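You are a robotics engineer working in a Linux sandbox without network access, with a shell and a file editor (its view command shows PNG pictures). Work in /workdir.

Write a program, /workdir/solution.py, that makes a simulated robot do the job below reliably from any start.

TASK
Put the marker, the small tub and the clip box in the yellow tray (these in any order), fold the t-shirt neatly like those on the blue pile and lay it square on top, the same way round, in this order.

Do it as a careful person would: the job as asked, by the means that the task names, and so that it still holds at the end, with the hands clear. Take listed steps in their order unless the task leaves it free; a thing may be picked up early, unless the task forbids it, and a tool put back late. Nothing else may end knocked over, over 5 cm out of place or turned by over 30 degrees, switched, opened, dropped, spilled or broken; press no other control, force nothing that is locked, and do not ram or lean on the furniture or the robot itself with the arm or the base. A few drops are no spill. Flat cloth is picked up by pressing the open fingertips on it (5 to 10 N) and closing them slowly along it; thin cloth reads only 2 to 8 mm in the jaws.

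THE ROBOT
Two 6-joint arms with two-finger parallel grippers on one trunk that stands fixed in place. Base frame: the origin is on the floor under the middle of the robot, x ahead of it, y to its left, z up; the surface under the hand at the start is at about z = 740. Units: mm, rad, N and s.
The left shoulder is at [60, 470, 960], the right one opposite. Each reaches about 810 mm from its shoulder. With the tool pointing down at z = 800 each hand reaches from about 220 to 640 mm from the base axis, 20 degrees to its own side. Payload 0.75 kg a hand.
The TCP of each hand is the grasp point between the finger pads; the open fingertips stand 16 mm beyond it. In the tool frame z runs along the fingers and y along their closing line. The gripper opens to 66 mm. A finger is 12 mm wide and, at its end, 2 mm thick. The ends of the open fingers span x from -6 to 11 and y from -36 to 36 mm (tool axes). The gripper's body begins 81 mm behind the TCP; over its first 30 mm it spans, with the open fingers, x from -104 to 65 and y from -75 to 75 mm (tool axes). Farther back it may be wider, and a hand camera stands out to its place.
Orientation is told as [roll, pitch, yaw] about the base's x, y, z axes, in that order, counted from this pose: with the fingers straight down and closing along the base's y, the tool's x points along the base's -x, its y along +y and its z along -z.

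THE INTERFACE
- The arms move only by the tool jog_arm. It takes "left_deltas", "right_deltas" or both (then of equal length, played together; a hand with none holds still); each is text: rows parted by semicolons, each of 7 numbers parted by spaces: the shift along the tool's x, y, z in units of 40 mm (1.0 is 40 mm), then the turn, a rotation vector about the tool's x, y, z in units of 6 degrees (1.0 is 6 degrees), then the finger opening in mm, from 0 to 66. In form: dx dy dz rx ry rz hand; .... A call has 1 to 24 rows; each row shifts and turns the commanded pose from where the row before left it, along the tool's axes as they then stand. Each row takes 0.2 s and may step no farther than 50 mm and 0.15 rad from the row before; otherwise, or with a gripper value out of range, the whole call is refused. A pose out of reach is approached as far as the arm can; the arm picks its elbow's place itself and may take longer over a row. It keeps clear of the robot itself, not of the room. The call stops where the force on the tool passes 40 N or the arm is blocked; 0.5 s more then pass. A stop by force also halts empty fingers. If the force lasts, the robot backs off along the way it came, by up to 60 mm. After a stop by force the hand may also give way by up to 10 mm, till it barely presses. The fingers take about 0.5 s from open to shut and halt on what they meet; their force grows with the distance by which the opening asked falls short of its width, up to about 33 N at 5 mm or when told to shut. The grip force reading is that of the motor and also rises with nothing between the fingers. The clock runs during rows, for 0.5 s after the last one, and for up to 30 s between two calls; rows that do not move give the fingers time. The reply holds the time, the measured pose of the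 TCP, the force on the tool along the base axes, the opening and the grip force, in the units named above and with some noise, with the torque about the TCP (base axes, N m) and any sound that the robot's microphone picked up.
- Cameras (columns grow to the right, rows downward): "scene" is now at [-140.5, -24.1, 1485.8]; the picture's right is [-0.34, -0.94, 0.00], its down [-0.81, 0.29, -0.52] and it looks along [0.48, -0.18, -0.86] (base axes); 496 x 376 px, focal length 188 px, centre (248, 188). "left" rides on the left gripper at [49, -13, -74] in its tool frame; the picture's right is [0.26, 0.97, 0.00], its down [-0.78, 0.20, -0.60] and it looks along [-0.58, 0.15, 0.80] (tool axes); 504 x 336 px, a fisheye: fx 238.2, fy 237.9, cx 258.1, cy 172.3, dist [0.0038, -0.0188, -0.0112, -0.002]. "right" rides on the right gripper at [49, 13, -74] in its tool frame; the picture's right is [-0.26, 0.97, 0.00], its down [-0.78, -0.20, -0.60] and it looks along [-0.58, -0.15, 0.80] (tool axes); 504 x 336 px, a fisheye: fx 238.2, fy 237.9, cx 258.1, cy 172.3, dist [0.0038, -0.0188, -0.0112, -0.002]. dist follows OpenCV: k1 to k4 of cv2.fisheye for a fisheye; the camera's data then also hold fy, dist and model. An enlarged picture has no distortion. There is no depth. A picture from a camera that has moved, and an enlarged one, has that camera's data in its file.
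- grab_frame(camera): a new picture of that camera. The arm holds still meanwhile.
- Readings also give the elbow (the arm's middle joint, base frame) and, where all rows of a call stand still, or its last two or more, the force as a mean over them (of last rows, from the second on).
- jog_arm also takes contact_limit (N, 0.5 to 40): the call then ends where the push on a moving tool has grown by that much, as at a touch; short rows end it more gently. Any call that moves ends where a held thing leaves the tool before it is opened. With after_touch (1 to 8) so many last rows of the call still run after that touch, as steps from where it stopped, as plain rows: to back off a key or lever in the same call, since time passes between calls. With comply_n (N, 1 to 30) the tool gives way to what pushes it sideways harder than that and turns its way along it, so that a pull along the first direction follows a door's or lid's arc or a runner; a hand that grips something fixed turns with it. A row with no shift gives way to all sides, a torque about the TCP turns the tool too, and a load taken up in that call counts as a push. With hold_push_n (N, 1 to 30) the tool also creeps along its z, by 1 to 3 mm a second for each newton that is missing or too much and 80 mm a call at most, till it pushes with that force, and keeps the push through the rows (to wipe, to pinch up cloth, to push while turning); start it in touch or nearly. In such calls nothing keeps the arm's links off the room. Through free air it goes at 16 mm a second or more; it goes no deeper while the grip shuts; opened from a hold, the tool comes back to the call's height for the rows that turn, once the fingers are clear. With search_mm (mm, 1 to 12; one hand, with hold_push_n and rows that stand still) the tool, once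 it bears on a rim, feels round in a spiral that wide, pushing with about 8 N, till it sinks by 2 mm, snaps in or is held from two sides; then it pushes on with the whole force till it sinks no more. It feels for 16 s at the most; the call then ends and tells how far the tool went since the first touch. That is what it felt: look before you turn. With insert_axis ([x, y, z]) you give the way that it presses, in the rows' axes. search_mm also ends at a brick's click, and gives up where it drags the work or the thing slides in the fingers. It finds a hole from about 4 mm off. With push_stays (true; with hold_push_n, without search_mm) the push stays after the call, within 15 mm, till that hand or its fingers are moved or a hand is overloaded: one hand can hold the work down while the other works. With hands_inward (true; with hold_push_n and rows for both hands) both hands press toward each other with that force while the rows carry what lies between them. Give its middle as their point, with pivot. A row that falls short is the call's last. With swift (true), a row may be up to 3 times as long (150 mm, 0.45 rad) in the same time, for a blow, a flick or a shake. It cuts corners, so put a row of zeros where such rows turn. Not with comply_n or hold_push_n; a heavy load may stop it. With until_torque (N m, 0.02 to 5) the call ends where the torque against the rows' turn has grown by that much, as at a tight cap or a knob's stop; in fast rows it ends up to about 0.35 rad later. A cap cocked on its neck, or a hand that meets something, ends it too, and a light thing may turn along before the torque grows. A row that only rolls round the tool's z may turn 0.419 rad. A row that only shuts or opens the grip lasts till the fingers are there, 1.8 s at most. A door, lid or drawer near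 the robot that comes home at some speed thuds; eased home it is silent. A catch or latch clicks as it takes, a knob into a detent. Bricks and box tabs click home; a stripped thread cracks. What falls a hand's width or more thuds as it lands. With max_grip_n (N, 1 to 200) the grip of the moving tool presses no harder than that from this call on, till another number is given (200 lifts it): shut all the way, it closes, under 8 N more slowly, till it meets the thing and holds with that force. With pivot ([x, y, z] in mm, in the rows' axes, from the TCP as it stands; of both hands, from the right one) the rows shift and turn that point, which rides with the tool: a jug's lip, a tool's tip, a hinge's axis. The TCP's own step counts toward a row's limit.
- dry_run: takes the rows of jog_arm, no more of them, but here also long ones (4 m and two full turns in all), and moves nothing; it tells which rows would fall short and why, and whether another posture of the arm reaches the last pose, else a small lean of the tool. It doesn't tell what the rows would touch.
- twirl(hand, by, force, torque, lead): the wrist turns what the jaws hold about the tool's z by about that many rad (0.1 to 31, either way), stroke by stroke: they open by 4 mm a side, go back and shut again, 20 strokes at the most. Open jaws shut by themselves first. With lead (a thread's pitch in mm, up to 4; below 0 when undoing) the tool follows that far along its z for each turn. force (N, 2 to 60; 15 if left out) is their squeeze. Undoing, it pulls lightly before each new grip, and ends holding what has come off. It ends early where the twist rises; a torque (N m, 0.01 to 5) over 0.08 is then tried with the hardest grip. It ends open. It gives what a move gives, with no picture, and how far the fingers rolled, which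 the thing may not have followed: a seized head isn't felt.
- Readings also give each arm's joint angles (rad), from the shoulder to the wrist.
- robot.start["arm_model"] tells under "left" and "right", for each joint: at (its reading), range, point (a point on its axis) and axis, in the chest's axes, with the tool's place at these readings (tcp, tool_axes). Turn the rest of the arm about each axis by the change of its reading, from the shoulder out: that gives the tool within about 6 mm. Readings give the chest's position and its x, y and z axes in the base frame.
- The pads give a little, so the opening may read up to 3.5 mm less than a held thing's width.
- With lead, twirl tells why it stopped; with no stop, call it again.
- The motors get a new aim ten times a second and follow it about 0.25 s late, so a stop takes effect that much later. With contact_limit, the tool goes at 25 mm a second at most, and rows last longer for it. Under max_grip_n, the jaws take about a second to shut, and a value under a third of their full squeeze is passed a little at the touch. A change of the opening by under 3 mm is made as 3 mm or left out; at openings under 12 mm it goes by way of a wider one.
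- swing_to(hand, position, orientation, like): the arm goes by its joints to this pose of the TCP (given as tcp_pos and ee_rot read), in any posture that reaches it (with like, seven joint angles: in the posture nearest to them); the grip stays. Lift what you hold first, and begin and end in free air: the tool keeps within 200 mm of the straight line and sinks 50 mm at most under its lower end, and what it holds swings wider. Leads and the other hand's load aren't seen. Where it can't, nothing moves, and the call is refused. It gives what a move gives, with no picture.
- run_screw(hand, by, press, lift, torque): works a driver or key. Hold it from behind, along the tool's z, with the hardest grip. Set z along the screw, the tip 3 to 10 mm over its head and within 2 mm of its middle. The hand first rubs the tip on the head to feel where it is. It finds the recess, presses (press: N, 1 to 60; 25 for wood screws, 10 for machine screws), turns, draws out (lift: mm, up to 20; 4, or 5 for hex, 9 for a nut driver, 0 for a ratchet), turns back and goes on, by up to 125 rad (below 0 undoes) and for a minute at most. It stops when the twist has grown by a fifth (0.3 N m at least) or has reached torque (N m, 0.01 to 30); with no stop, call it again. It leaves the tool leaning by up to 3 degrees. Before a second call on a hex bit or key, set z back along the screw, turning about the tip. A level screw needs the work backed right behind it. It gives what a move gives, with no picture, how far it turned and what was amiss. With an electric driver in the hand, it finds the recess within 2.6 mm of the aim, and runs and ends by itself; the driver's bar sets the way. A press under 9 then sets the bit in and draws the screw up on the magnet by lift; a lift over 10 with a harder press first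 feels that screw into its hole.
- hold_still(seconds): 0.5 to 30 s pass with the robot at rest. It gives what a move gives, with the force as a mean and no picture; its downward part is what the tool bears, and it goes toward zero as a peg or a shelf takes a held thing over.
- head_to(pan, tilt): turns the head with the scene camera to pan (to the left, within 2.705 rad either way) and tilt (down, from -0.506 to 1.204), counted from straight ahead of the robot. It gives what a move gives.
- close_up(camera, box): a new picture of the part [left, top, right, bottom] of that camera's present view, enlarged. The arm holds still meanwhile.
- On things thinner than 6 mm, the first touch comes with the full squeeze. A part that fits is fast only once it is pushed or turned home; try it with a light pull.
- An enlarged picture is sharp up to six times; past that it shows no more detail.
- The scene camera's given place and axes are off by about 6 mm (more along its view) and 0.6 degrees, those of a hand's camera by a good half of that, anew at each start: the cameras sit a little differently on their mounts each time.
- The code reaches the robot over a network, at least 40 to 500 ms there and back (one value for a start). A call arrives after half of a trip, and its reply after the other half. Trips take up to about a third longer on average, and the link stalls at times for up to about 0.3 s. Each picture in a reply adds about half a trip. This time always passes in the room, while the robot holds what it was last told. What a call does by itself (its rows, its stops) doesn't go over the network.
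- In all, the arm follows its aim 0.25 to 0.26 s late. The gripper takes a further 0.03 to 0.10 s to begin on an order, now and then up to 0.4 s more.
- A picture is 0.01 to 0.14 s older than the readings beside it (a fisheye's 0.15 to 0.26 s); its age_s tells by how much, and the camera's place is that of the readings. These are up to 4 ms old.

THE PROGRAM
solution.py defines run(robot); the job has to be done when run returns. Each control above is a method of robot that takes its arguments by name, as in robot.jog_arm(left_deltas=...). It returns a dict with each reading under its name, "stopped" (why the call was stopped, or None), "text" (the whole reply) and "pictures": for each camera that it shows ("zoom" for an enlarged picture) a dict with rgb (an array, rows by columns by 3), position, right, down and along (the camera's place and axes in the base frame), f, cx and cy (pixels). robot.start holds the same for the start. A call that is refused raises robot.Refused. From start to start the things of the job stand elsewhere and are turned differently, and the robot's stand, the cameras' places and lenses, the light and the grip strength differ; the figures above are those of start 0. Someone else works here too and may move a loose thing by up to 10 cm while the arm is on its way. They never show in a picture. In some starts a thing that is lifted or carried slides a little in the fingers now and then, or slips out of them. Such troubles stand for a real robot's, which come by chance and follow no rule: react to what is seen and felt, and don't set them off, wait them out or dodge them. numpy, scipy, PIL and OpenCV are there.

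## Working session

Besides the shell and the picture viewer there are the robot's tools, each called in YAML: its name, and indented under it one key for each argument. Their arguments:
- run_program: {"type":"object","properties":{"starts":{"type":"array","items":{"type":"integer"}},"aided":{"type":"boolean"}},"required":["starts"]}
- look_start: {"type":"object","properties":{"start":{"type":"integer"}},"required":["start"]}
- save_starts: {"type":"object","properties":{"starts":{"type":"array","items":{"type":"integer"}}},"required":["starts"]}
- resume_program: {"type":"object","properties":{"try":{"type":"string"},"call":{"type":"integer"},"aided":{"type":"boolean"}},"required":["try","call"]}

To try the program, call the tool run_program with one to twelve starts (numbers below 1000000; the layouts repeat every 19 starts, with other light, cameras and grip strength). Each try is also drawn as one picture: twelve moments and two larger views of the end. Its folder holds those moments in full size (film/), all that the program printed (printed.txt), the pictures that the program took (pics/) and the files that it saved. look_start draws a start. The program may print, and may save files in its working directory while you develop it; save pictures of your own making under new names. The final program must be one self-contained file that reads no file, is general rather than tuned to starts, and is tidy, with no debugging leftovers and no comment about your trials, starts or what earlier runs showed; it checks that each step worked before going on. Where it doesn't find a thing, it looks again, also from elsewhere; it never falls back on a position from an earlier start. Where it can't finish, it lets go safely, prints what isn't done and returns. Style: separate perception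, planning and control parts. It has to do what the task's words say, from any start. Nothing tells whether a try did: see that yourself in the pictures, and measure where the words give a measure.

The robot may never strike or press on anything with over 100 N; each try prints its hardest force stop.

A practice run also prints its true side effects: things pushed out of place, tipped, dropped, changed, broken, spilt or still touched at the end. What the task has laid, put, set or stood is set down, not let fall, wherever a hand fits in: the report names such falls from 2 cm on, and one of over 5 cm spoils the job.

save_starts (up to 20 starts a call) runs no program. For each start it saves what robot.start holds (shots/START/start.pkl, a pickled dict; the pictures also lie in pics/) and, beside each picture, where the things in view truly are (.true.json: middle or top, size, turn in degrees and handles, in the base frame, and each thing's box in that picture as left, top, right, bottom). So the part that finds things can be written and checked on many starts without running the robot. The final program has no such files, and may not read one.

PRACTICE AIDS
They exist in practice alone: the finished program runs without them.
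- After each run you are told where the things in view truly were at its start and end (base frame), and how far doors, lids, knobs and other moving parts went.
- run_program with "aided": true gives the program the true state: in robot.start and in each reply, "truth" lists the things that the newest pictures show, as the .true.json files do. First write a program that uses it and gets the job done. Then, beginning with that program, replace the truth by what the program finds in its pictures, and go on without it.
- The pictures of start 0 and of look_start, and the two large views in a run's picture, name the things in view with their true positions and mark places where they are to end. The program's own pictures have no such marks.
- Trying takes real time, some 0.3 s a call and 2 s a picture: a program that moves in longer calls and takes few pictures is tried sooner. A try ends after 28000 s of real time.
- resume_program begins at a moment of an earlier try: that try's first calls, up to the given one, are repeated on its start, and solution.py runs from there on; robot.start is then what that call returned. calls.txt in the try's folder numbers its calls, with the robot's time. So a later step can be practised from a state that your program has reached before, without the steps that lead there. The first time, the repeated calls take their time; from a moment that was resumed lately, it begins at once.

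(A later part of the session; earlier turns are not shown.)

```bash
cd /workdir; cat tmp/hv.py; cat tmp/rv2.py; python3 tmp/pre.py 038:111 038:116 038:110 038:103 038:104 038:112
```

```text
# hv.py dir... -> all hang pictures of each try, then stages and final
import sys; sys.path.insert(0,'.')
from meas import *
gam=lambda im:np.clip(255*(im/255.)**0.65,0,255).astype(np.uint8)
rows=[]; H=420
for d in sys.argv[1:]:
    d='runs/'+d; ims=[]
    for f in sorted(glob.glob(d+'/m*_mid.pkl')):
        o=pickle.load(open(f,'rb')); c,T=cam(f); l,r=o['tips'][LEFT],o['tips'][RIGHT]
        out=unit((l-r)*(1,1,0)); st=np.arange(70,-150,-1.2); dp=np.arange(H)*1.2-35
        P=l+st[None,:,None]*out-dp[:,None,None]*vec(0,0,1)
        ims.append(gam(np.dstack([c.read(c.rgb[...,k],P) for k in range(3)]).astype(np.uint8))[:,:,::-1])
    ph=[cv2.imread(f) for f in sorted(glob.glob(d+'/m*_phang.png'))][-3:-1]+[cam(f)[0].rgb[:,:,::-1] for f in glob.glob(d+'/m*_final.pkl')]
    ims+=[cv2.resize(gam(i[:, i.shape[1]//5:-i.shape[1]//7]),(360,H),interpolation=cv2.INTER_AREA) for i in ph]
    r=np.ascontiguousarray(np.hstack(ims)); cv2.putText(r,d[5:],(5,H-10),0,0.7,(0,255,255),2); rows.append(r)
W=max(r.shape[1] for r in rows)
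cv2.imwrite('tmp/a.png',np.vstack([np.pad(r,((0,0),(0,W-r.shape[1]),(0,0))) for r in rows]))
# rv2.py run:start ... -> tmp/a.png : hang + stages + final
import sys; sys.path.insert(0,'.')
from meas import *
rows=[]; W=340
gam=lambda im:np.clip(255*(im/255.)**0.65,0,255).astype(np.uint8)
for a in sys.argv[1:]:
    run,s=a.split(':'); d=f'runs/{run}_start{s}'
    c,T=cam(glob.glob(d+'/m*_final.pkl')[0])
    ims=[pickle.load(open(f,'rb'))['cam']['rgb'][:,:,::-1] for f in glob.glob(d+'/m*_mid.pkl')[:1]]+[cv2.imread(f) for f in sorted(glob.glob(d+'/m*_phang.png'))][-4:]+[c.rgb[:,:,::-1]]
    ims=[cv2.resize(gam(i[:, i.shape[1]//8:-i.shape[1]//8]),(W,W),interpolation=cv2.INTER_AREA) for i in ims]
    ims=[np.zeros((W,W,3),np.uint8)]*(6-len(ims))+ims
    r=np.hstack(ims); cv2.putText(r,a,(5,25),0,0.8,(0,255,255),2); rows.append(r)
cv2.imwrite('tmp/a.png',np.vstack(rows))
```

View /workdir/tmp/a.png

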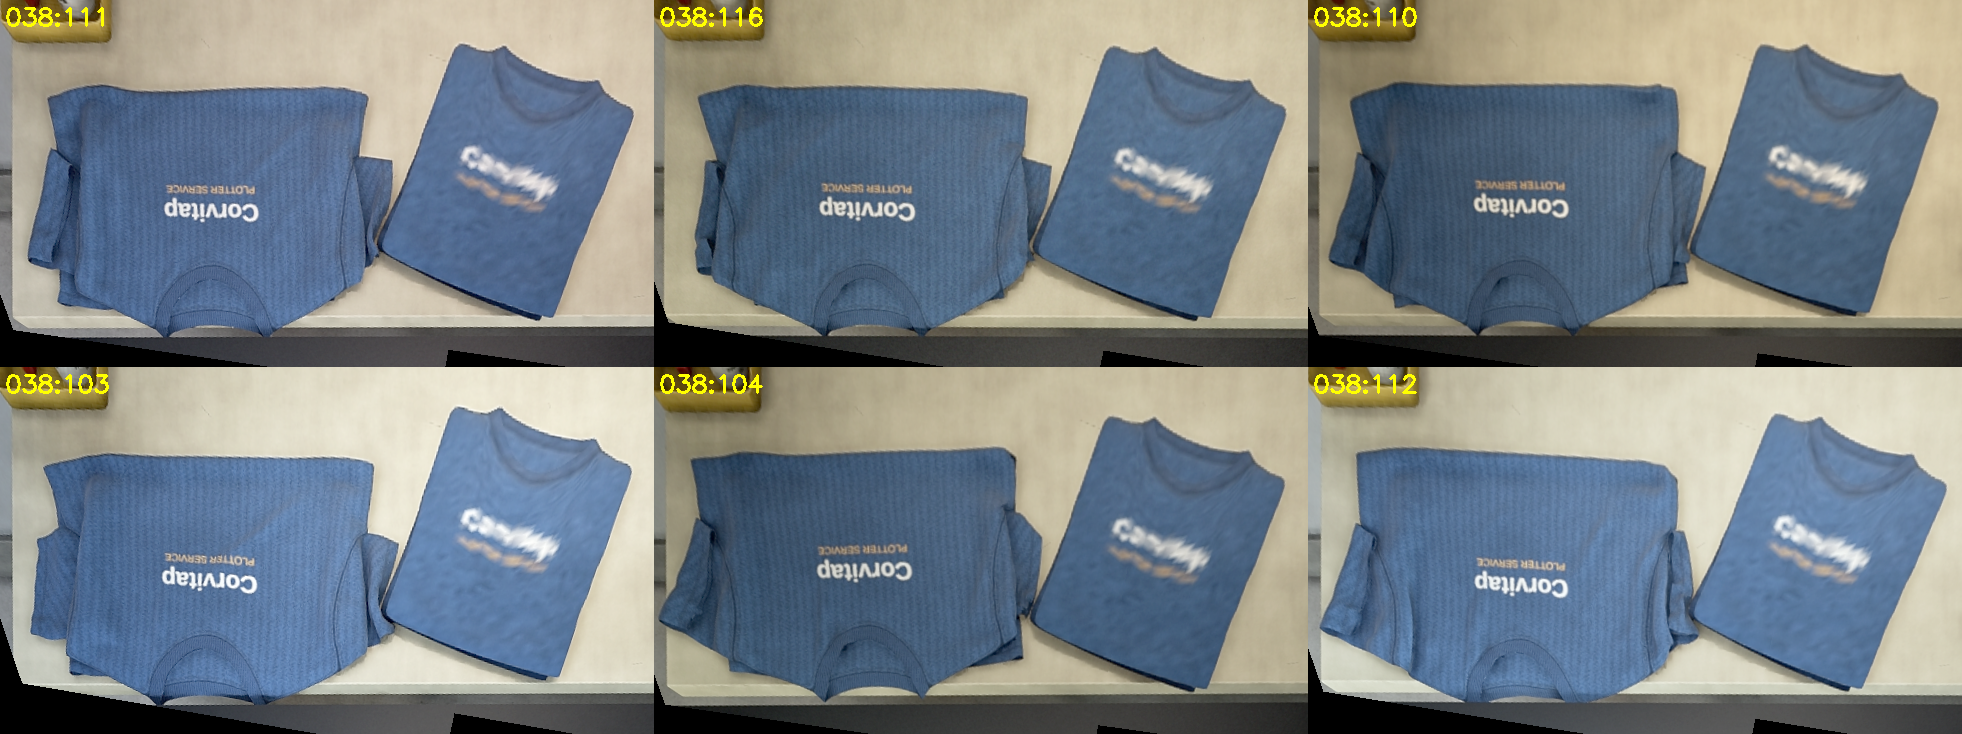

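```bash
cd /workdir; python3 tmp/hv.py 038_start111 038_start116 038_start110 038_start106; for s in 111 116 110 106; do echo $s; awk '/Folding.lay_on_pile/{f=1} f' runs/038_start$s/log.txt | grep "^  #\|pinch" | cut -c1-330 | sed -e "s/'insert_axis': \[[^]]*\]//" | head -22; done
```

```text
111
## Folding.pinch ({left:H(571,98;-180;[21. -0.]), right:H(311,111;13;[21.  5.])}, {left:2.6, right:4.4}, {left:[-8.  0.], right:[18. -0.]}) call 223 t 267.4 real 1241
  #224 t=271.0 r=1244 n=8 {'swift': True} L[568. 103. 848.] e[-4.  5. -2.] a[1. 1. 1.] F[-7.  6. -1.] w56.1 R[312. 109. 846.] e[ 1. -2. -4.] a[-1.  1. -0.] F[ -2. -10.  -0.] w66.0 
  #225 t=272.1 r=1247 n=2 {} L[570. 100. 773.] e[-1.  2.  5.] a[ 0.  1. -0.] F[ 2. -2.  2.] w56.1 R[310. 111. 770.] e[-0.  1.  2.] a[-1.  1. -0.] F[0. 1. 1.] w66.0 
  #226 t=273.0 r=1252 n=1 {} L[569. 100. 762.] e[-2.  2. -6.] a[ 1.  1. -0.] F[-5.  4.  1.] w56.1 
  #227 t=273.8 r=1261 n=1 {} L[571.  98. 762.] e[-0. -0. -6.] a[-0.  0. -0.] F[ 3. -3.  0.] w56.1 
  #228 t=275.4 r=1316 n=2 {} L[573.  95. 747.] e[ 2. -2.  5.] a[-1. -1. -0.] F[ 0. -0.  3.] w56.1 R[311. 111. 750.] e[0. 1. 8.] a[-0. -0.  0.] F[-1. -2.  7.] w63.2 
  #229 t=276.7 r=1387 n=3 {'hold_push_n': 12, } L[578.  92. 744.] e[ 6. -6.  2.] a[-1. -1. -0.] F[-9.  7. 11.] w56.1 R[312. 114. 749.] e[2. 3. 7.] a[-0. -0.  0.] F[-3. -7. 12.] w63.2 
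  #230 t=279.3 r=1506 n=2 {'max_grip_n': 200, 'hold_push_n': 12, } L[584.  91. 743.] e[ 6. -2. -1.] a[-1. -2. -0.] F[-10.   8.  14.] w4.4 R[318. 116. 749.] e[5. 2. 0.] a[ 1. -1.  0.] F[ 0. -2. 16.] w6.5 
  #231 t=280.8 r=1546 n=4 {} L[573.  99. 755.] e[-11.   9. -43.] a[ 1.  1. -0.] F[ 3. -3. -4.] w4.4 R[314. 105. 765.] e[ -4. -11. -39.] a[-3.  1. -0.] F[ 4. 12. -4.] w6.5 
=> pinch {left:H(571,98;-180;[21. -0.]), right:H(311,111;13;[21.  5.])}
  #235 t=289.9 r=1705 n=29 {} L[ 353.  149. 1180.] e[  5.  -8. -15.] a[ 1.  0. -0.] F[ 6. -7.  7.] w3.7 R[ 425.  -97. 1191.] e[-1.  0. -4.] a[-1.  1. -0.] F[-1. -1. -2.] w6.1 
  #236 t=291.1 r=1724 n=3 {} L[ 352.  149. 1180.] e[  5.  -8. -15.] a[ 1.  0. -0.] F[ 6. -7.  7.] w3.7 R[ 425.  -96. 1191.] e[-1.  1. -4.] a[-1.  1. -0.] F[-2. -0.  0.] w6.1 
  #238 t=294.9 r=1781 n=13 {} L[ 340.  -30. 1249.] e[ 4.  1. -1.] a[-0. -1.  0.] F[1. 0. 1.] w3.7 R[ 581. -132. 1242.] e[ 0.  3. -6.] a[-1.  2.  0.] F[-8. -3. -6.] w6.1 
  #239 t=296.2 r=1796 n=3 {} L[ 340.  -30. 1248.] e[ 5.  1. -2.] a[-0. -1.  0.] F[-1.  2.  0.] w3.7 R[ 581. -132. 1243.] e[ 1.  3. -6.] a[-1.  1.  0.] F[-5. -2. -4.] w6.1 
  #240 t=299.9 r=1853 n=14 {} L[ 244. -290. 1100.] e[ 4. -1. -6.] a[ 0. -1.  0.] F[-2.  8.  0.] w3.7 R[ 483. -409. 1089.] e[  6.   2. -15.] a[-0.  3. -0.] F[8. 2. 3.] w5.8 
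  #242 t=302.0 r=1887 n=6 {} L[ 257. -242.  999.] e[ 0. -0. -6.] a[ 0. -1.  0.] F[-5.  8. -1.] w3.7 R[ 502. -347. 1005.] e[ 0. -2.  2.] a[-1.  0. -0.] F[1. 1. 2.] w5.8 
  #244 t=304.6 r=1928 n=8 {} L[ 306. -105.  881.] e[-1.  1. -3.] a[-0. -1.  0.] F[-7.  8. -0.] w3.4 R[ 548. -214.  879.] e[-4. -4. -5.] a[-1.  1. -0.] F[-10.  -4.   1.] w5.8 
  #246 t=306.7 r=1967 n=6 {} L[333. -17. 795.] e[ -6.   3. -17.] a[ 1.  1. -0.] F[ 6. -9.  0.] w3.4 R[ 579. -131.  799.] e[-4. -4. -2.] a[-1.  1. -0.] F[-9. -6.  2.] w5.8 
  #248 t=308.1 r=1996 n=2 {} L[334. -14. 793.] e[ -6.   5. -18.] a[ 1.  1. -0.] F[ 4. -5. -2.] w22.4 R[ 579. -130.  798.] e[-3. -3. -2.] a[-1.  1. -0.] F[-7. -3.  2.] w21.8 
  #249 t=309.8 r=2018 n=5 {} L[365.  21. 919.] e[ -4.   3. -28.] a[ 1.  1. -0.] F[-1. -1. -3.] w22.4 R[ 587. -127.  912.] e[ -1.  -3. -31.] a[-2.  3.  0.] F[ 7.  4. -1.] w21.8 
  #250 t=312.1 r=2024 n=8 {'swift': True} L[341. 478. 970.] e[  1.  -2. -10.] a[-0.  2. -0.] F[5. 1. 1.] w22.4 R[ 344. -475.  971.] e[ 4.  5. -9.] a[0. 1. 1.] F[4. 0. 1.] w21.8 
  #253 t=314.6 r=2029 n=6 {'swift': True} L[452.  15. 917.] e[-4.  8. -3.] a[1. 1. 1.] F[-7.  6. -2.] w66.0 
116
## Folding.pinch ({left:H(569,93;-181;[21. -0.]), right:H(310,109;12;[21.  5.])}, {left:2.6, right:4.4}, {left:[-8.   0.1], right:[18.  -0.3]}) call 193 t 216.7 real 1033
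  #194 t=219.9 r=1037 n=8 {'swift': True} L[568.  96. 843.] e[-1.  3. -7.] a[0. 1. 0.] F[-8.  6. -1.] w56.0 R[306. 106. 845.] e[-3. -3. -5.] a[-1.  1. -0.] F[ -4. -12.  -0.] w65.8 
  #195 t=220.9 r=1038 n=2 {} L[567.  96. 770.] e[-2.  2.  2.] a[0. 1. 0.] F[ 3. -2.  2.] w56.0 R[306. 109. 771.] e[-4. -1.  3.] a[-1.  1.  0.] F[0. 2. 1.] w65.8 
  #196 t=221.7 r=1042 n=1 {} L[566.  95. 764.] e[-2.  2. -4.] a[ 1.  1. -0.] F[-4.  3.  2.] w56.0 R[309. 109. 762.] e[-1. -0. -6.] a[-0.  0.  0.] F[0. 4. 0.] w65.8 
  #197 t=222.4 r=1050 n=1 {} L[569.  93. 766.] e[ 0. -0. -2.] a[-0. -0.  0.] F[-7.  8.  1.] w56.0 R[310. 106. 761.] e[-0. -3. -7.] a[-1.  0. -0.] F[ 1.  6. -1.] w65.8 
  #198 t=223.9 r=1068 n=2 {} L[569.  91. 745.] e[ 1. -2.  3.] a[-0. -1.  0.] F[-3.  2.  3.] w56.0 R[312. 110. 750.] e[2. 1. 8.] a[ 1. -1.  0.] F[0. 4. 8.] w63.2 
  #199 t=225.1 r=1080 n=3 {'hold_push_n': 12, } L[573.  88. 743.] e[ 4. -5.  1.] a[-1. -1.  0.] F[-8.  7.  9.] w56.0 R[313. 112. 749.] e[3. 3. 7.] a[ 1. -1.  0.] F[-4. -9. 11.] w63.2 
  #200 t=230.8 r=1163 n=2 {'max_grip_n': 200, 'hold_push_n': 12, } L[581.  85. 743.] e[ 8. -4. -0.] a[-1. -2. -0.] F[-8.  7. 12.] w2.9 R[319. 116. 749.] e[ 6.  4. -1.] a[ 2. -1. -0.] F[ -4. -10.  14.] w7.8 
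  #201 t=232.2 r=1206 n=4 {} L[570.  93. 758.] e[-12.   8. -40.] a[ 1.  1. -0.] F[ 1. -1. -3.] w2.9 R[316. 105. 766.] e[ -3. -11. -38.] a[-2.  0. -1.] F[ 4. 10. -3.] w7.5 
=> pinch {left:H(569,93;-181;[21. -0.]), right:H(310,109;12;[21.  5.])}
  #205 t=241.0 r=1476 n=29 {} L[ 354.  149. 1182.] e[  4.  -8. -13.] a[ 1.  0. -0.] F[ 5. -6.  8.] w2.9 R[ 425.  -96. 1192.] e[ 0.  1. -3.] a[ 0.  0. -1.] F[-4. -3. -5.] w7.2 
  #206 t=242.2 r=1511 n=3 {} L[ 354.  149. 1182.] e[  4.  -7. -13.] a[ 1.  0. -0.] F[ 6. -7.  7.] w2.9 R[ 425.  -96. 1191.] e[ 0.  1. -4.] a[ 0.  0. -0.] F[-5. -5. -8.] w7.2 
  #208 t=246.3 r=1580 n=15 {} L[ 335.  -32. 1247.] e[ 3.  3. -2.] a[ 0. -1. -0.] F[0. 0. 1.] w2.6 R[ 579. -130. 1243.] e[ 1.  4. -6.] a[ 0.  1. -0.] F[-9. -3. -6.] w7.2 
  #209 t=247.5 r=1593 n=3 {} L[ 336.  -32. 1247.] e[ 3.  2. -2.] a[ 0. -1.  0.] F[2. 1. 1.] w2.6 R[ 579. -130. 1243.] e[ 1.  4. -6.] a[ 0.  1. -0.] F[-9. -3. -5.] w7.2 
  #210 t=251.2 r=1646 n=14 {} L[ 247. -293. 1100.] e[ 3. -3. -8.] a[ 0. -1.  0.] F[-2.  6.  1.] w2.6 R[ 485. -404. 1096.] e[  5.   3. -14.] a[ 1.  2. -0.] F[8. 2. 4.] w7.0 
  #212 t=253.5 r=1678 n=8 {} L[ 257. -248.  993.] e[ -1.  -1. -11.] a[ 1. -1.  0.] F[-3.  4. -1.] w2.6 R[ 501. -347. 1001.] e[-2. -2. -4.] a[ 1.  0. -1.] F[-10.  -2.  -4.] w7.0 
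  #214 t=255.8 r=1718 n=8 {} L[ 307. -110.  883.] e[ 1.  0. -0.] a[-1. -1.  0.] F[ 1. -2.  1.] w2.6 R[ 547. -214.  882.] e[-5. -6. -2.] a[ 0.  1. -0.] F[-9. -4. -2.] w7.0 
  #216 t=257.6 r=1754 n=6 {} L[332. -20. 791.] e[ -4.   4. -20.] a[ 1.  0. -0.] F[ 7. -8. -1.] w2.6 R[ 577. -131.  799.] e[-4. -6. -2.] a[ 0.  1. -0.] F[-8. -6.  2.] w7.2 
  #218 t=263.5 r=1850 n=2 {} L[333. -19. 792.] e[ -4.   5. -19.] a[ 1.  0. -0.] F[ 3. -4. -2.] w21.8 R[ 578. -129.  798.] e[-3. -3. -2.] a[ 0.  1. -0.] F[-5. -2.  0.] w22.3 
  #219 t=265.2 r=1876 n=5 {} L[362.  14. 922.] e[ -3.   0. -25.] a[ 1.  1. -0.] F[-1.  0. -3.] w21.5 R[ 585. -127.  908.] e[ -1.  -5. -34.] a[-1.  3. -0.] F[-1. -0. -2.] w22.3 
  #220 t=267.4 r=1880 n=8 {'swift': True} L[338. 476. 972.] e[-2. -4. -8.] a[-0.  2. -0.] F[4. 0. 2.] w21.5 R[ 344. -480.  973.] e[ 4. -0. -7.] a[0. 1. 1.] F[ 5. -1.  1.] w22.3 
  #223 t=269.6 r=1884 n=6 {'swift': True} L[443.  13. 914.] e[-3.  6. -6.] a[1. 1. 1.] F[-7.  5. -2.] w66.1 
110
## Folding.pinch ({left:H(574,92;-181;[24. -1.]), right:H(313,110;12;[23.  5.])}, {left:2.6, right:4.4}, {left:[-8.   0.2], right:[18.  -0.4]}) call 178 t 279.7 real 1212
  #179 t=284.5 r=1215 n=8 {'swift': True} L[570.  95. 846.] e[-4.  3. -4.] a[0. 1. 1.] F[-6.  6. -0.] w55.7 R[311. 103. 849.] e[-3. -7. -1.] a[-1.  1. -0.] F[-3. -9. -1.] w66.0 
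  #180 t=285.8 r=1217 n=2 {} L[573.  94. 772.] e[-2.  2.  4.] a[1. 1. 0.] F[ 1. -1.  0.] w55.7 R[312. 106. 769.] e[-1. -3.  1.] a[-1.  0.  0.] F[1. 2. 2.] w66.0 
  #181 t=287.0 r=1225 n=1 {} L[573.  92. 765.] e[-1. -0. -3.] a[ 0.  0. -0.] F[-1.  0.  2.] w55.7 R[313. 106. 763.] e[-1. -3. -5.] a[-1.  0. -0.] F[-2. -8.  2.] w66.0 
  #182 t=288.2 r=1239 n=1 {} L[574.  91. 765.] e[-0. -1. -3.] a[-0.  0. -0.] F[ 1. -1.  1.] w55.7 R[315. 112. 768.] e[1. 2. 0.] a[ 0. -0. -0.] F[ -3. -12.   1.] w66.0 
  #183 t=290.0 r=1261 n=2 {} L[576.  91. 745.] e[ 1. -1.  3.] a[-0. -0. -0.] F[-0. -0.  4.] w55.7 R[316. 114. 751.] e[2. 4. 9.] a[ 1. -0.  0.] F[-1. -5.  5.] w62.1 
  #184 t=291.5 r=1345 n=3 {'hold_push_n': 12, } L[581.  89. 744.] e[ 6. -3.  2.] a[-0. -1. -0.] F[-9.  6. 10.] w55.8 R[317. 118. 750.] e[4. 8. 8.] a[ 1. -1.  0.] F[ -4. -11.  12.] w62.1 
  #185 t=294.0 r=1464 n=2 {'max_grip_n': 200, 'hold_push_n': 12, } L[588.  87. 743.] e[ 8. -2. -0.] a[-1. -2. -0.] F[-8.  8. 14.] w7.4 R[323. 122. 750.] e[ 5.  4. -0.] a[ 2. -1.  0.] F[-2. -7. 14.] w7.2 
  #186 t=295.8 r=1532 n=4 {} L[577.  99. 754.] e[-12.  12. -44.] a[ 2.  2. -0.] F[-0. -1. -3.] w7.0 R[319. 109. 766.] e[ -4. -12. -39.] a[-2.  1.  0.] F[ 3. 11. -3.] w6.7 
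=> pinch {left:H(574,92;-181;[24. -1.]), right:H(313,110;12;[23.  5.])}
  #190 t=306.3 r=1688 n=29 {} L[ 356.  151. 1179.] e[  6.  -7. -16.] a[ 2.  0. -1.] F[-0. -2. -3.] w6.4 R[ 424.  -98. 1190.] e[-0.  1. -5.] a[ 1.  0. -0.] F[-6. -5. -8.] w6.7 
  #191 t=307.8 r=1707 n=3 {} L[ 355.  151. 1180.] e[  5.  -7. -15.] a[ 2.  1. -1.] F[-1.  0. -4.] w6.4 R[ 424.  -97. 1191.] e[ 0.  1. -4.] a[ 1.  0. -0.] F[-6. -4. -8.] w6.7 
  #193 t=312.5 r=1768 n=15 {} L[ 335.  -36. 1246.] e[ 4.  2. -1.] a[ 1. -1. -0.] F[ 0.  2. -0.] w6.0 R[ 581. -128. 1245.] e[-0.  3. -5.] a[0. 1. 0.] F[-7. -3. -4.] w6.5 
  #194 t=314.1 r=1788 n=3 {} L[ 335.  -37. 1245.] e[ 4.  0. -3.] a[ 1. -1.  0.] F[-3.  4. -2.] w6.0 R[ 581. -128. 1246.] e[ 0.  3. -5.] a[1. 0. 0.] F[-7. -2. -4.] w6.5 
  #195 t=317.8 r=1837 n=14 {} L[ 255. -288. 1110.] e[ 4. -1. -7.] a[ 1. -0. -0.] F[-1.  5.  2.] w6.0 R[ 497. -392. 1107.] e[  3.   7. -13.] a[1. 2. 0.] F[5. 3. 3.] w6.3 
  #197 t=320.8 r=1880 n=7 {} L[ 263. -251.  998.] e[ 1.  0. -4.] a[ 1. -0.  0.] F[-6. 10. -0.] w5.4 R[ 509. -347. 1004.] e[-3. -2. -2.] a[ 1.  1. -0.] F[-8. -2. -3.] w6.3 
  #199 t=324.1 r=1935 n=8 {} L[ 307. -114.  883.] e[ 0.  1. -0.] a[ 0. -1.  0.] F[-4.  7. -0.] w5.2 R[ 554. -210.  883.] e[-3. -3. -2.] a[ 0.  1. -0.] F[-10.  -4.  -0.] w6.2 
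  #201 t=326.9 r=1980 n=6 {} L[331. -23. 794.] e[ -4.   4. -18.] a[1. 1. 0.] F[ 7. -7. -1.] w5.1 R[ 583. -123.  802.] e[-1. -0.  2.] a[1. 0. 0.] F[0. 1. 3.] w6.3 
  #203 t=333.7 r=2078 n=2 {} L[331. -22. 794.] e[ -4.   5. -17.] a[ 2.  1. -0.] F[ 2. -2. -2.] w22.1 R[ 583. -122.  799.] e[-2. -0. -1.] a[1. 0. 0.] F[-6. -3.  2.] w22.3 
  #204 t=336.0 r=2108 n=5 {} L[362.  16. 919.] e[ -2.   3. -25.] a[ 2.  1. -0.] F[ 0.  0. -3.] w22.1 R[ 586. -121.  914.] e[ -1.  -4. -29.] a[-1.  2.  0.] F[10.  6. -0.] w22.3 
  #205 t=338.5 r=2114 n=8 {'swift': True} L[338. 477. 972.] e[-2. -3. -8.] a[-0.  2. -0.] F[5. 0. 0.] w22.1 R[ 344. -478.  976.] e[ 4.  2. -4.] a[0. 1. 1.] F[4. 0. 1.] w22.3 
  #208 t=342.2 r=2119 n=6 {'swift': True} L[436.  14. 919.] e[-2.  5. -1.] a[1. 1. 1.] F[-6.  5. -1.] w66.0 
106
## Folding.pinch ({left:H(577,99;-180;[23.  0.]), right:H(314,111;13;[22.  5.])}, {left:2.6, right:4.4}, {left:[-8. -0.], right:[18.  0.]}) call 199 t 240.6 real 1067
  #200 t=244.4 r=1069 n=8 {'swift': True} L[575. 104. 852.] e[-2.  5.  2.] a[1. 1. 1.] F[-8.  6. -1.] w56.1 R[315. 104. 845.] e[ 1. -7. -5.] a[-1.  0. -0.] F[ -5. -11.  -0.] w65.8 
  #201 t=245.5 r=1071 n=2 {} L[575. 104. 774.] e[-2.  5.  6.] a[1. 1. 0.] F[ 1. -0.  1.] w56.1 R[313. 108. 769.] e[-1. -3.  1.] a[-1.  0. -0.] F[1. 2. 2.] w65.8 
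  #202 t=246.4 r=1075 n=1 {} L[574. 102. 760.] e[-3.  4. -8.] a[ 1.  1. -0.] F[-6.  5.  2.] w56.1 R[313. 107. 763.] e[-1. -3. -5.] a[-1.  0. -0.] F[ -3. -10.   1.] w65.8 
  #203 t=247.3 r=1083 n=1 {} L[578.  97. 767.] e[ 1. -2. -1.] a[-0. -0. -0.] F[-7.  6.  1.] w56.1 R[314. 110. 766.] e[-0. -1. -2.] a[-0.  0.  0.] F[-2. -7.  2.] w65.8 
  #204 t=248.9 r=1099 n=2 {} L[579.  94. 745.] e[ 2. -4.  3.] a[-1. -1. -0.] F[-7.  5.  4.] w56.1 R[315. 114. 746.] e[1. 3. 4.] a[ 1. -0.  0.] F[0. 2. 2.] w62.9 
  #205 t=250.2 r=1115 n=3 {'hold_push_n': 12, } L[583.  91. 744.] e[ 6. -8.  2.] a[-1. -1. -0.] F[-8.  7. 10.] w56.3 R[318. 118. 744.] e[4. 7. 2.] a[ 1. -1.  0.] F[ -4. -11.  10.] w62.9 
  #206 t=256.1 r=1219 n=2 {'max_grip_n': 200, 'hold_push_n': 12, } L[590.  86. 744.] e[ 7. -5. -1.] a[-1. -2. -0.] F[-10.   7.  13.] w7.0 R[326. 122. 743.] e[ 8.  4. -1.] a[ 2. -2.  0.] F[ 0.  6. 16.] w7.5 
  #207 t=257.6 r=1249 n=4 {} L[580.  93. 759.] e[-10.   7. -40.] a[ 1.  1. -1.] F[ 4. -4. -3.] w6.8 R[322. 110. 758.] e[ -4. -12. -41.] a[-2.  1. -0.] F[ 4. 11. -3.] w7.0 
=> pinch {left:H(577,99;-180;[23.  0.]), right:H(314,111;13;[22.  5.])}
  #211 t=266.9 r=1669 n=29 {} L[ 353.  150. 1177.] e[  6.  -9. -18.] a[ 1. -0. -1.] F[-0.  0. -4.] w5.9 R[ 427.  -98. 1193.] e[ 0.  0. -2.] a[ 1. -0. -0.] F[-7. -3. -8.] w7.0 
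  #212 t=268.2 r=1684 n=3 {} L[ 352.  150. 1178.] e[  5.  -8. -17.] a[ 1. -0. -1.] F[ 0. -0. -4.] w5.9 R[ 427.  -97. 1194.] e[ 0.  1. -1.] a[ 1. -0.  0.] F[-6. -5. -8.] w7.0 
  #214 t=272.2 r=1749 n=14 {} L[ 336.  -30. 1244.] e[ 3.  1. -6.] a[ 0. -1. -0.] F[-6.  6. -5.] w4.6 R[ 578. -130. 1245.] e[-3.  3. -3.] a[0. 1. 1.] F[-10.  -2.  -7.] w6.8 
  #215 t=273.4 r=1762 n=3 {} L[ 336.  -31. 1245.] e[ 3. -0. -6.] a[ 0. -1. -0.] F[-4.  5. -6.] w4.6 R[ 579. -130. 1246.] e[-2.  3. -2.] a[1. 1. 1.] F[-8. -2. -5.] w6.8 
  #216 t=276.9 r=1811 n=14 {} L[ 246. -291. 1099.] e[ 5. -1. -8.] a[ 0. -1. -0.] F[0. 5. 0.] w4.4 R[ 485. -404. 1088.] e[  3.   6. -16.] a[1. 2. 1.] F[5. 3. 3.] w6.8 
  #218 t=279.3 r=1847 n=7 {} L[ 259. -244. 1006.] e[ 1. -1.  1.] a[-1. -1.  0.] F[ 1. -2.  1.] w4.4 R[ 504. -345. 1000.] e[-1. -0. -2.] a[ 1. -0.  0.] F[-10.  -2.  -4.] w6.6 
  #220 t=281.9 r=1892 n=8 {} L[ 308. -106.  882.] e[ 1. -1. -2.] a[-0. -1. -0.] F[-6.  8.  1.] w4.4 R[ 551. -212.  880.] e[-3. -3. -3.] a[0. 0. 0.] F[-6. -2. -0.] w6.6 
  #222 t=284.6 r=1936 n=6 {} L[333. -15. 796.] e[ -4.   4. -16.] a[ 0.  0. -0.] F[ 8. -8. -1.] w4.4 R[ 579. -127.  800.] e[-4. -1. -0.] a[1. 0. 0.] F[-4. -1.  2.] w6.6 
  #224 t=286.1 r=1962 n=2 {} L[333. -15. 796.] e[ -4.   4. -16.] a[ 0.  0. -0.] F[ 4. -4. -0.] w22.2 R[ 580. -127.  800.] e[-4. -1. -0.] a[1. 0. 0.] F[-5. -2.  1.] w21.8 
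  #225 t=287.8 r=1985 n=5 {} L[366.  24. 917.] e[ -2.   4. -27.] a[ 1.  1. -0.] F[-1. -0. -3.] w22.2 R[ 590. -130.  908.] e[ -2.  -3. -33.] a[-0.  3.  0.] F[-0. -1. -3.] w21.8 
  #226 t=290.1 r=1992 n=8 {'swift': True} L[344. 476. 973.] e[ 4. -4. -7.] a[-0.  2. -0.] F[5. 0. 1.] w22.2 R[ 343. -478.  969.] e[  3.   2. -11.] a[0. 1. 1.] F[ 5. -0.  0.] w21.8 
  #229 t=292.7 r=1997 n=6 {'swift': True} L[429.  26. 917.] e[-1. 11. -3.] a[1. 1. 1.] F[-5.  4. -1.] w66.0 
```

View /workdir/tmp/a.png

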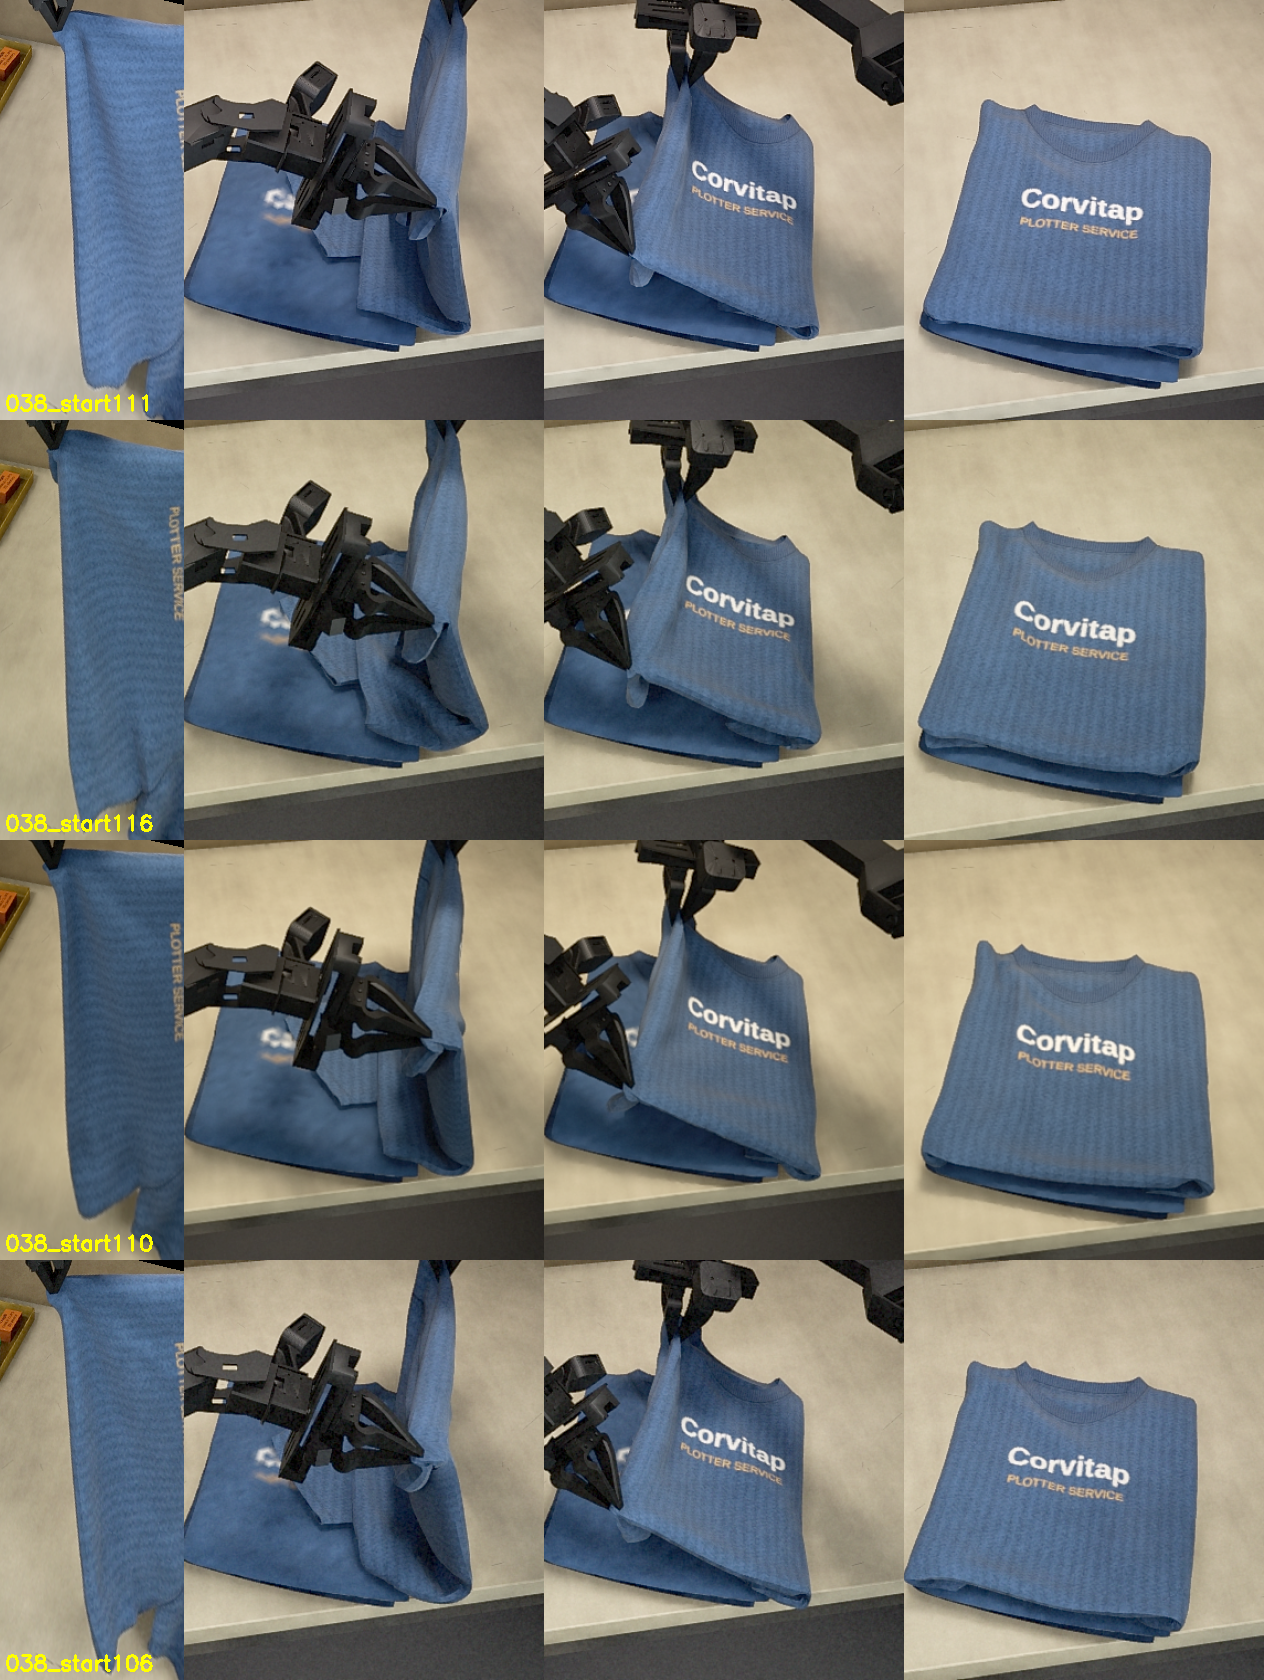

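```bash
cd /workdir; sed -n 228,262p runs/038_start108/log.txt | cut -c1-250; grep -h "Pile.push (left" -A6 runs/038*/log.txt | grep "n=8 {}\|n=7 {}\|n=9 {}\|n=6 {} \|n=5 {} " | cut -c1-150
```

```text
## Pile.find ([ 439.2 -192.5]) call 216 t 292.8 real 2092
=> find F(439,-192;-20.1)
PILE [([441.0, -195.0, 769.0], -21.0), ([454.0, -188.0, 749.0], -23.0)]
## Pile.push (left, (F(452,-45;-20.1), F(444,-57;-18.4), F(435,-69;-16.7), F(427,-81;-14.9), F(419,-94;-13.2), F(412,-107;-11.4), F(405,-120;-9.7))) call 217 t 292.8 real 2092
  #218 t=295.5 r=2097 n=6 {'swift': True} L[467.   8. 918.] e[-2.  6. -2.] a[1. 1. 1.] F[-8.  6. -0.] w65.6 
  #219 t=296.8 r=2098 n=3 {} L[466.  -2. 788.] e[-0.  3.  3.] a[1. 0. 0.] F[ 0. -1.  1.] w65.6 
  #220 t=297.7 r=2099 n=1 {} L[465.  -4. 780.] e[-2.  1. -5.] a[ 0.  1. -0.] F[-2.  1.  2.] w65.6 
  #221 t=298.6 r=2100 n=1 {} L[466.  -6. 781.] e[-1. -0. -4.] a[-0.  0.  0.] F[-0.  0.  2.] w65.6 
  #222 t=299.7 r=2101 n=2 {} L[468.  -7. 755.] e[ 2. -0.  4.] a[-0. -1.  0.] F[ 2. -1.  2.] w65.6 
  #223 t=300.6 r=2101 n=1 {} L[465.  -6. 746.] e[-1.  2. -5.] a[ 0.  0. -0.] F[-8.  6.  2.] w65.6 
  #224 t=302.9 r=2134 n=8 {} L[ 420. -100.  748.] e[0. 0. 0.] a[0. 0. 0.] F[-2.  3. -0.] w65.6 stopped in row 8 (left hand): the force on the tool passed its limit at 40 N (the readings are from after the stop); the commanded pose is now the measured
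  #225 t=304.6 r=2142 n=5 {} L[426. -54. 916.] e[ -2.   2. -12.] a[ 1.  1. -0.] F[ 1. -0. -3.] w65.6 
=> push None
## Pile.find ([ 419.3 -267.3]) call 225 t 304.6 real 2142
  #226 t=306.6 r=2143 n=6 {'swift': True} L[343. 477. 975.] e[ 3. -3. -5.] a[-2. -0. -1.] F[5. 1. 1.] w65.6 
=> find F(424,-250;-7.6)
PILE [([426.0, -251.0, 769.0], -9.0), ([442.0, -251.0, 749.0], -11.0)]
## Pile.push (right, (F(418,-104;-7.6), F(408,-132;-5.1), F(400,-161;-2.6), F(393,-189;-0.1), F(388,-218;2.4), F(383,-248;4.9), F(380,-277;7.4))) call 227 t 306.6 real 2145
  #228 t=308.9 r=2147 n=6 {'swift': True} R[417. -60. 915.] e[-7. -5. -5.] a[-2.  2.  0.] F[-6. -8. -1.] w65.8 
  #229 t=310.4 r=2148 n=3 {} R[417. -65. 782.] e[-6. -2. -3.] a[-1.  1.  1.] F[-4. -5.  0.] w65.8 
  #230 t=311.5 r=2149 n=1 {} R[423. -62. 781.] e[-0.  1. -4.] a[-0.  0. -0.] F[3. 3. 0.] w65.8 
  #231 t=312.6 r=2149 n=2 {} R[424. -63. 753.] e[2. 2. 2.] a[ 0. -0. -0.] F[1. 2. 2.] w65.8 
  #232 t=313.5 r=2151 n=1 {} R[422. -66. 747.] e[-1. -1. -4.] a[-0.  0. -0.] F[-5. -7.  1.] w65.8 
  #233 t=317.0 r=2210 n=14 {} R[ 380. -266.  745.] e[-0. 11. -5.] a[ 1. -0.  0.] F[ 3. 13.  6.] w65.6 
  #234 t=318.7 r=2223 n=5 {} R[ 376. -237.  910.] e[  1.  -5. -20.] a[-2.  2. -0.] F[ 1. -1. -2.] w65.8 
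=> push None
## Pile.find ([ 424.  -415.6]) call 234 t 318.7 real 2223
  #235 t=320.7 r=2225 n=6 {'swift': True} R[ 133. -716. 1065.] e[ 3.  4. -5.] a[0. 1. 0.] F[-1.  2. -4.] w65.8 
=> find F(418,-412;8.6)
PILE []
## Pile.push (right, (F(385,-272;8.6), F(387,-301;9.8), F(389,-329;11.0), F(392,-358;12.1), F(395,-386;13.3), F(399,-414;14.5), F(404,-443;15.6))) call 236 t 320.7 real 2226
  #237 t=323.2 r=2228 n=7 {'swift': True} R[ 372. -230.  916.] e[-5. -7. -4.] a[-1.  1.  0.] F[-3. -4. -1.] w13.9 
  #238 t=324.4 r=2230 n=3 {} R[ 376. -230.  784.] e[-2.  1. -1.] a[-0.  0.  0.] F[0. 1. 1.] w13.9 
  #239 t=325.5 r=2231 n=2 {} R[ 376. -232.  750.] e[-3.  1. -1.] a[-0.  0.  1.] F[1. 1. 2.] w13.9 
  #240 t=329.0 r=2273 n=14 {} R[ 404. -441.  746.] e[ 1.  2. -4.] a[-1. -0.  1.] F[ 3.  4. 10.] w13.6 
  #228 t=302.2 r=1986 n=8 {} L[ 351. -125.  747.] e[-1.  5. -3.] a[1. 1. 0.] F[-5. 11.  3.] w66.0 
  #229 t=303.9 r=2000 n=5 {} L[348. -84. 904.] e[ -1.   1. -26.] a[ 2.  1. -0.] F[-0.  1. -2.] w66.0 
  #223 t=260.9 r=1808 n=8 {} L[ 357. -122.  748.] e[ 9.  4. -2.] a[0. 0. 0.] F[-4.  8.  2.] w66.0 
  #234 t=287.4 r=2048 n=8 {} L[ 350. -127.  746.] e[ 0.  3. -4.] a[0. 0. 0.] F[-4.  9.  2.] w66.0 
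  #235 t=289.1 r=2054 n=5 {} L[345. -86. 901.] e[ -2.  -1. -29.] a[ 2.  1. -1.] F[ 0.  0. -3.] w66.0 
  #234 t=299.2 r=2041 n=8 {} L[ 351. -131.  760.] e[ 8. -1. 10.] a[-1. -1.  1.] F[-3.  9.  6.] w66.0 
  #212 t=288.0 r=1920 n=8 {} L[ 359. -121.  746.] e[-1.  3. -4.] a[ 1.  1. -0.] F[-4.  9.  2.] w66.1 
  #213 t=289.7 r=1926 n=5 {} L[358. -82. 899.] e[ -3.  -2. -31.] a[ 2.  1. -0.] F[ 0. -1. -2.] w66.1 
  #212 t=282.4 r=1937 n=8 {} L[ 340. -126.  744.] e[ 1.  3. -6.] a[1. 0. 0.] F[-4. 10.  1.] w65.9 
  #212 t=348.9 r=2160 n=8 {} L[ 361. -120.  742.] e[-0.  7. -8.] a[1. 0. 0.] F[-4. 10.  2.] w66.0 
  #213 t=350.9 r=2175 n=5 {} L[359. -81. 897.] e[ -2.   1. -33.] a[ 2.  1. -1.] F[-1. -0. -3.] w66.0 
  #258 t=320.9 r=2072 n=8 {} L[ 382. -115.  746.] e[ 2.  6. -4.] a[ 0.  1. -0.] F[-6. 11.  2.] w66.0 
  #210 t=268.6 r=1963 n=8 {} L[ 399. -113.  751.] e[13.  5.  1.] a[-0. -0.  1.] F[ 8. -1.  7.] w65.6 
  #227 t=274.9 r=1927 n=8 {} L[ 373. -119.  747.] e[ 2.  3. -3.] a[0. 0. 0.] F[-5. 12.  2.] w66.1 
  #228 t=276.5 r=1931 n=5 {} L[370. -78. 902.] e[ -3.  -0. -28.] a[ 2.  1. -0.] F[-1. -0. -4.] w66.1 
  #210 t=257.5 r=1880 n=8 {} L[ 362. -118.  757.] e[5. 4. 7.] a[-1.  0.  0.] F[-3. 11.  6.] w65.6 
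  #211 t=259.1 r=1891 n=5 {} L[357. -83. 904.] e[ -2.  -5. -26.] a[ 1.  1. -0.] F[-0.  0. -3.] w65.9 
```

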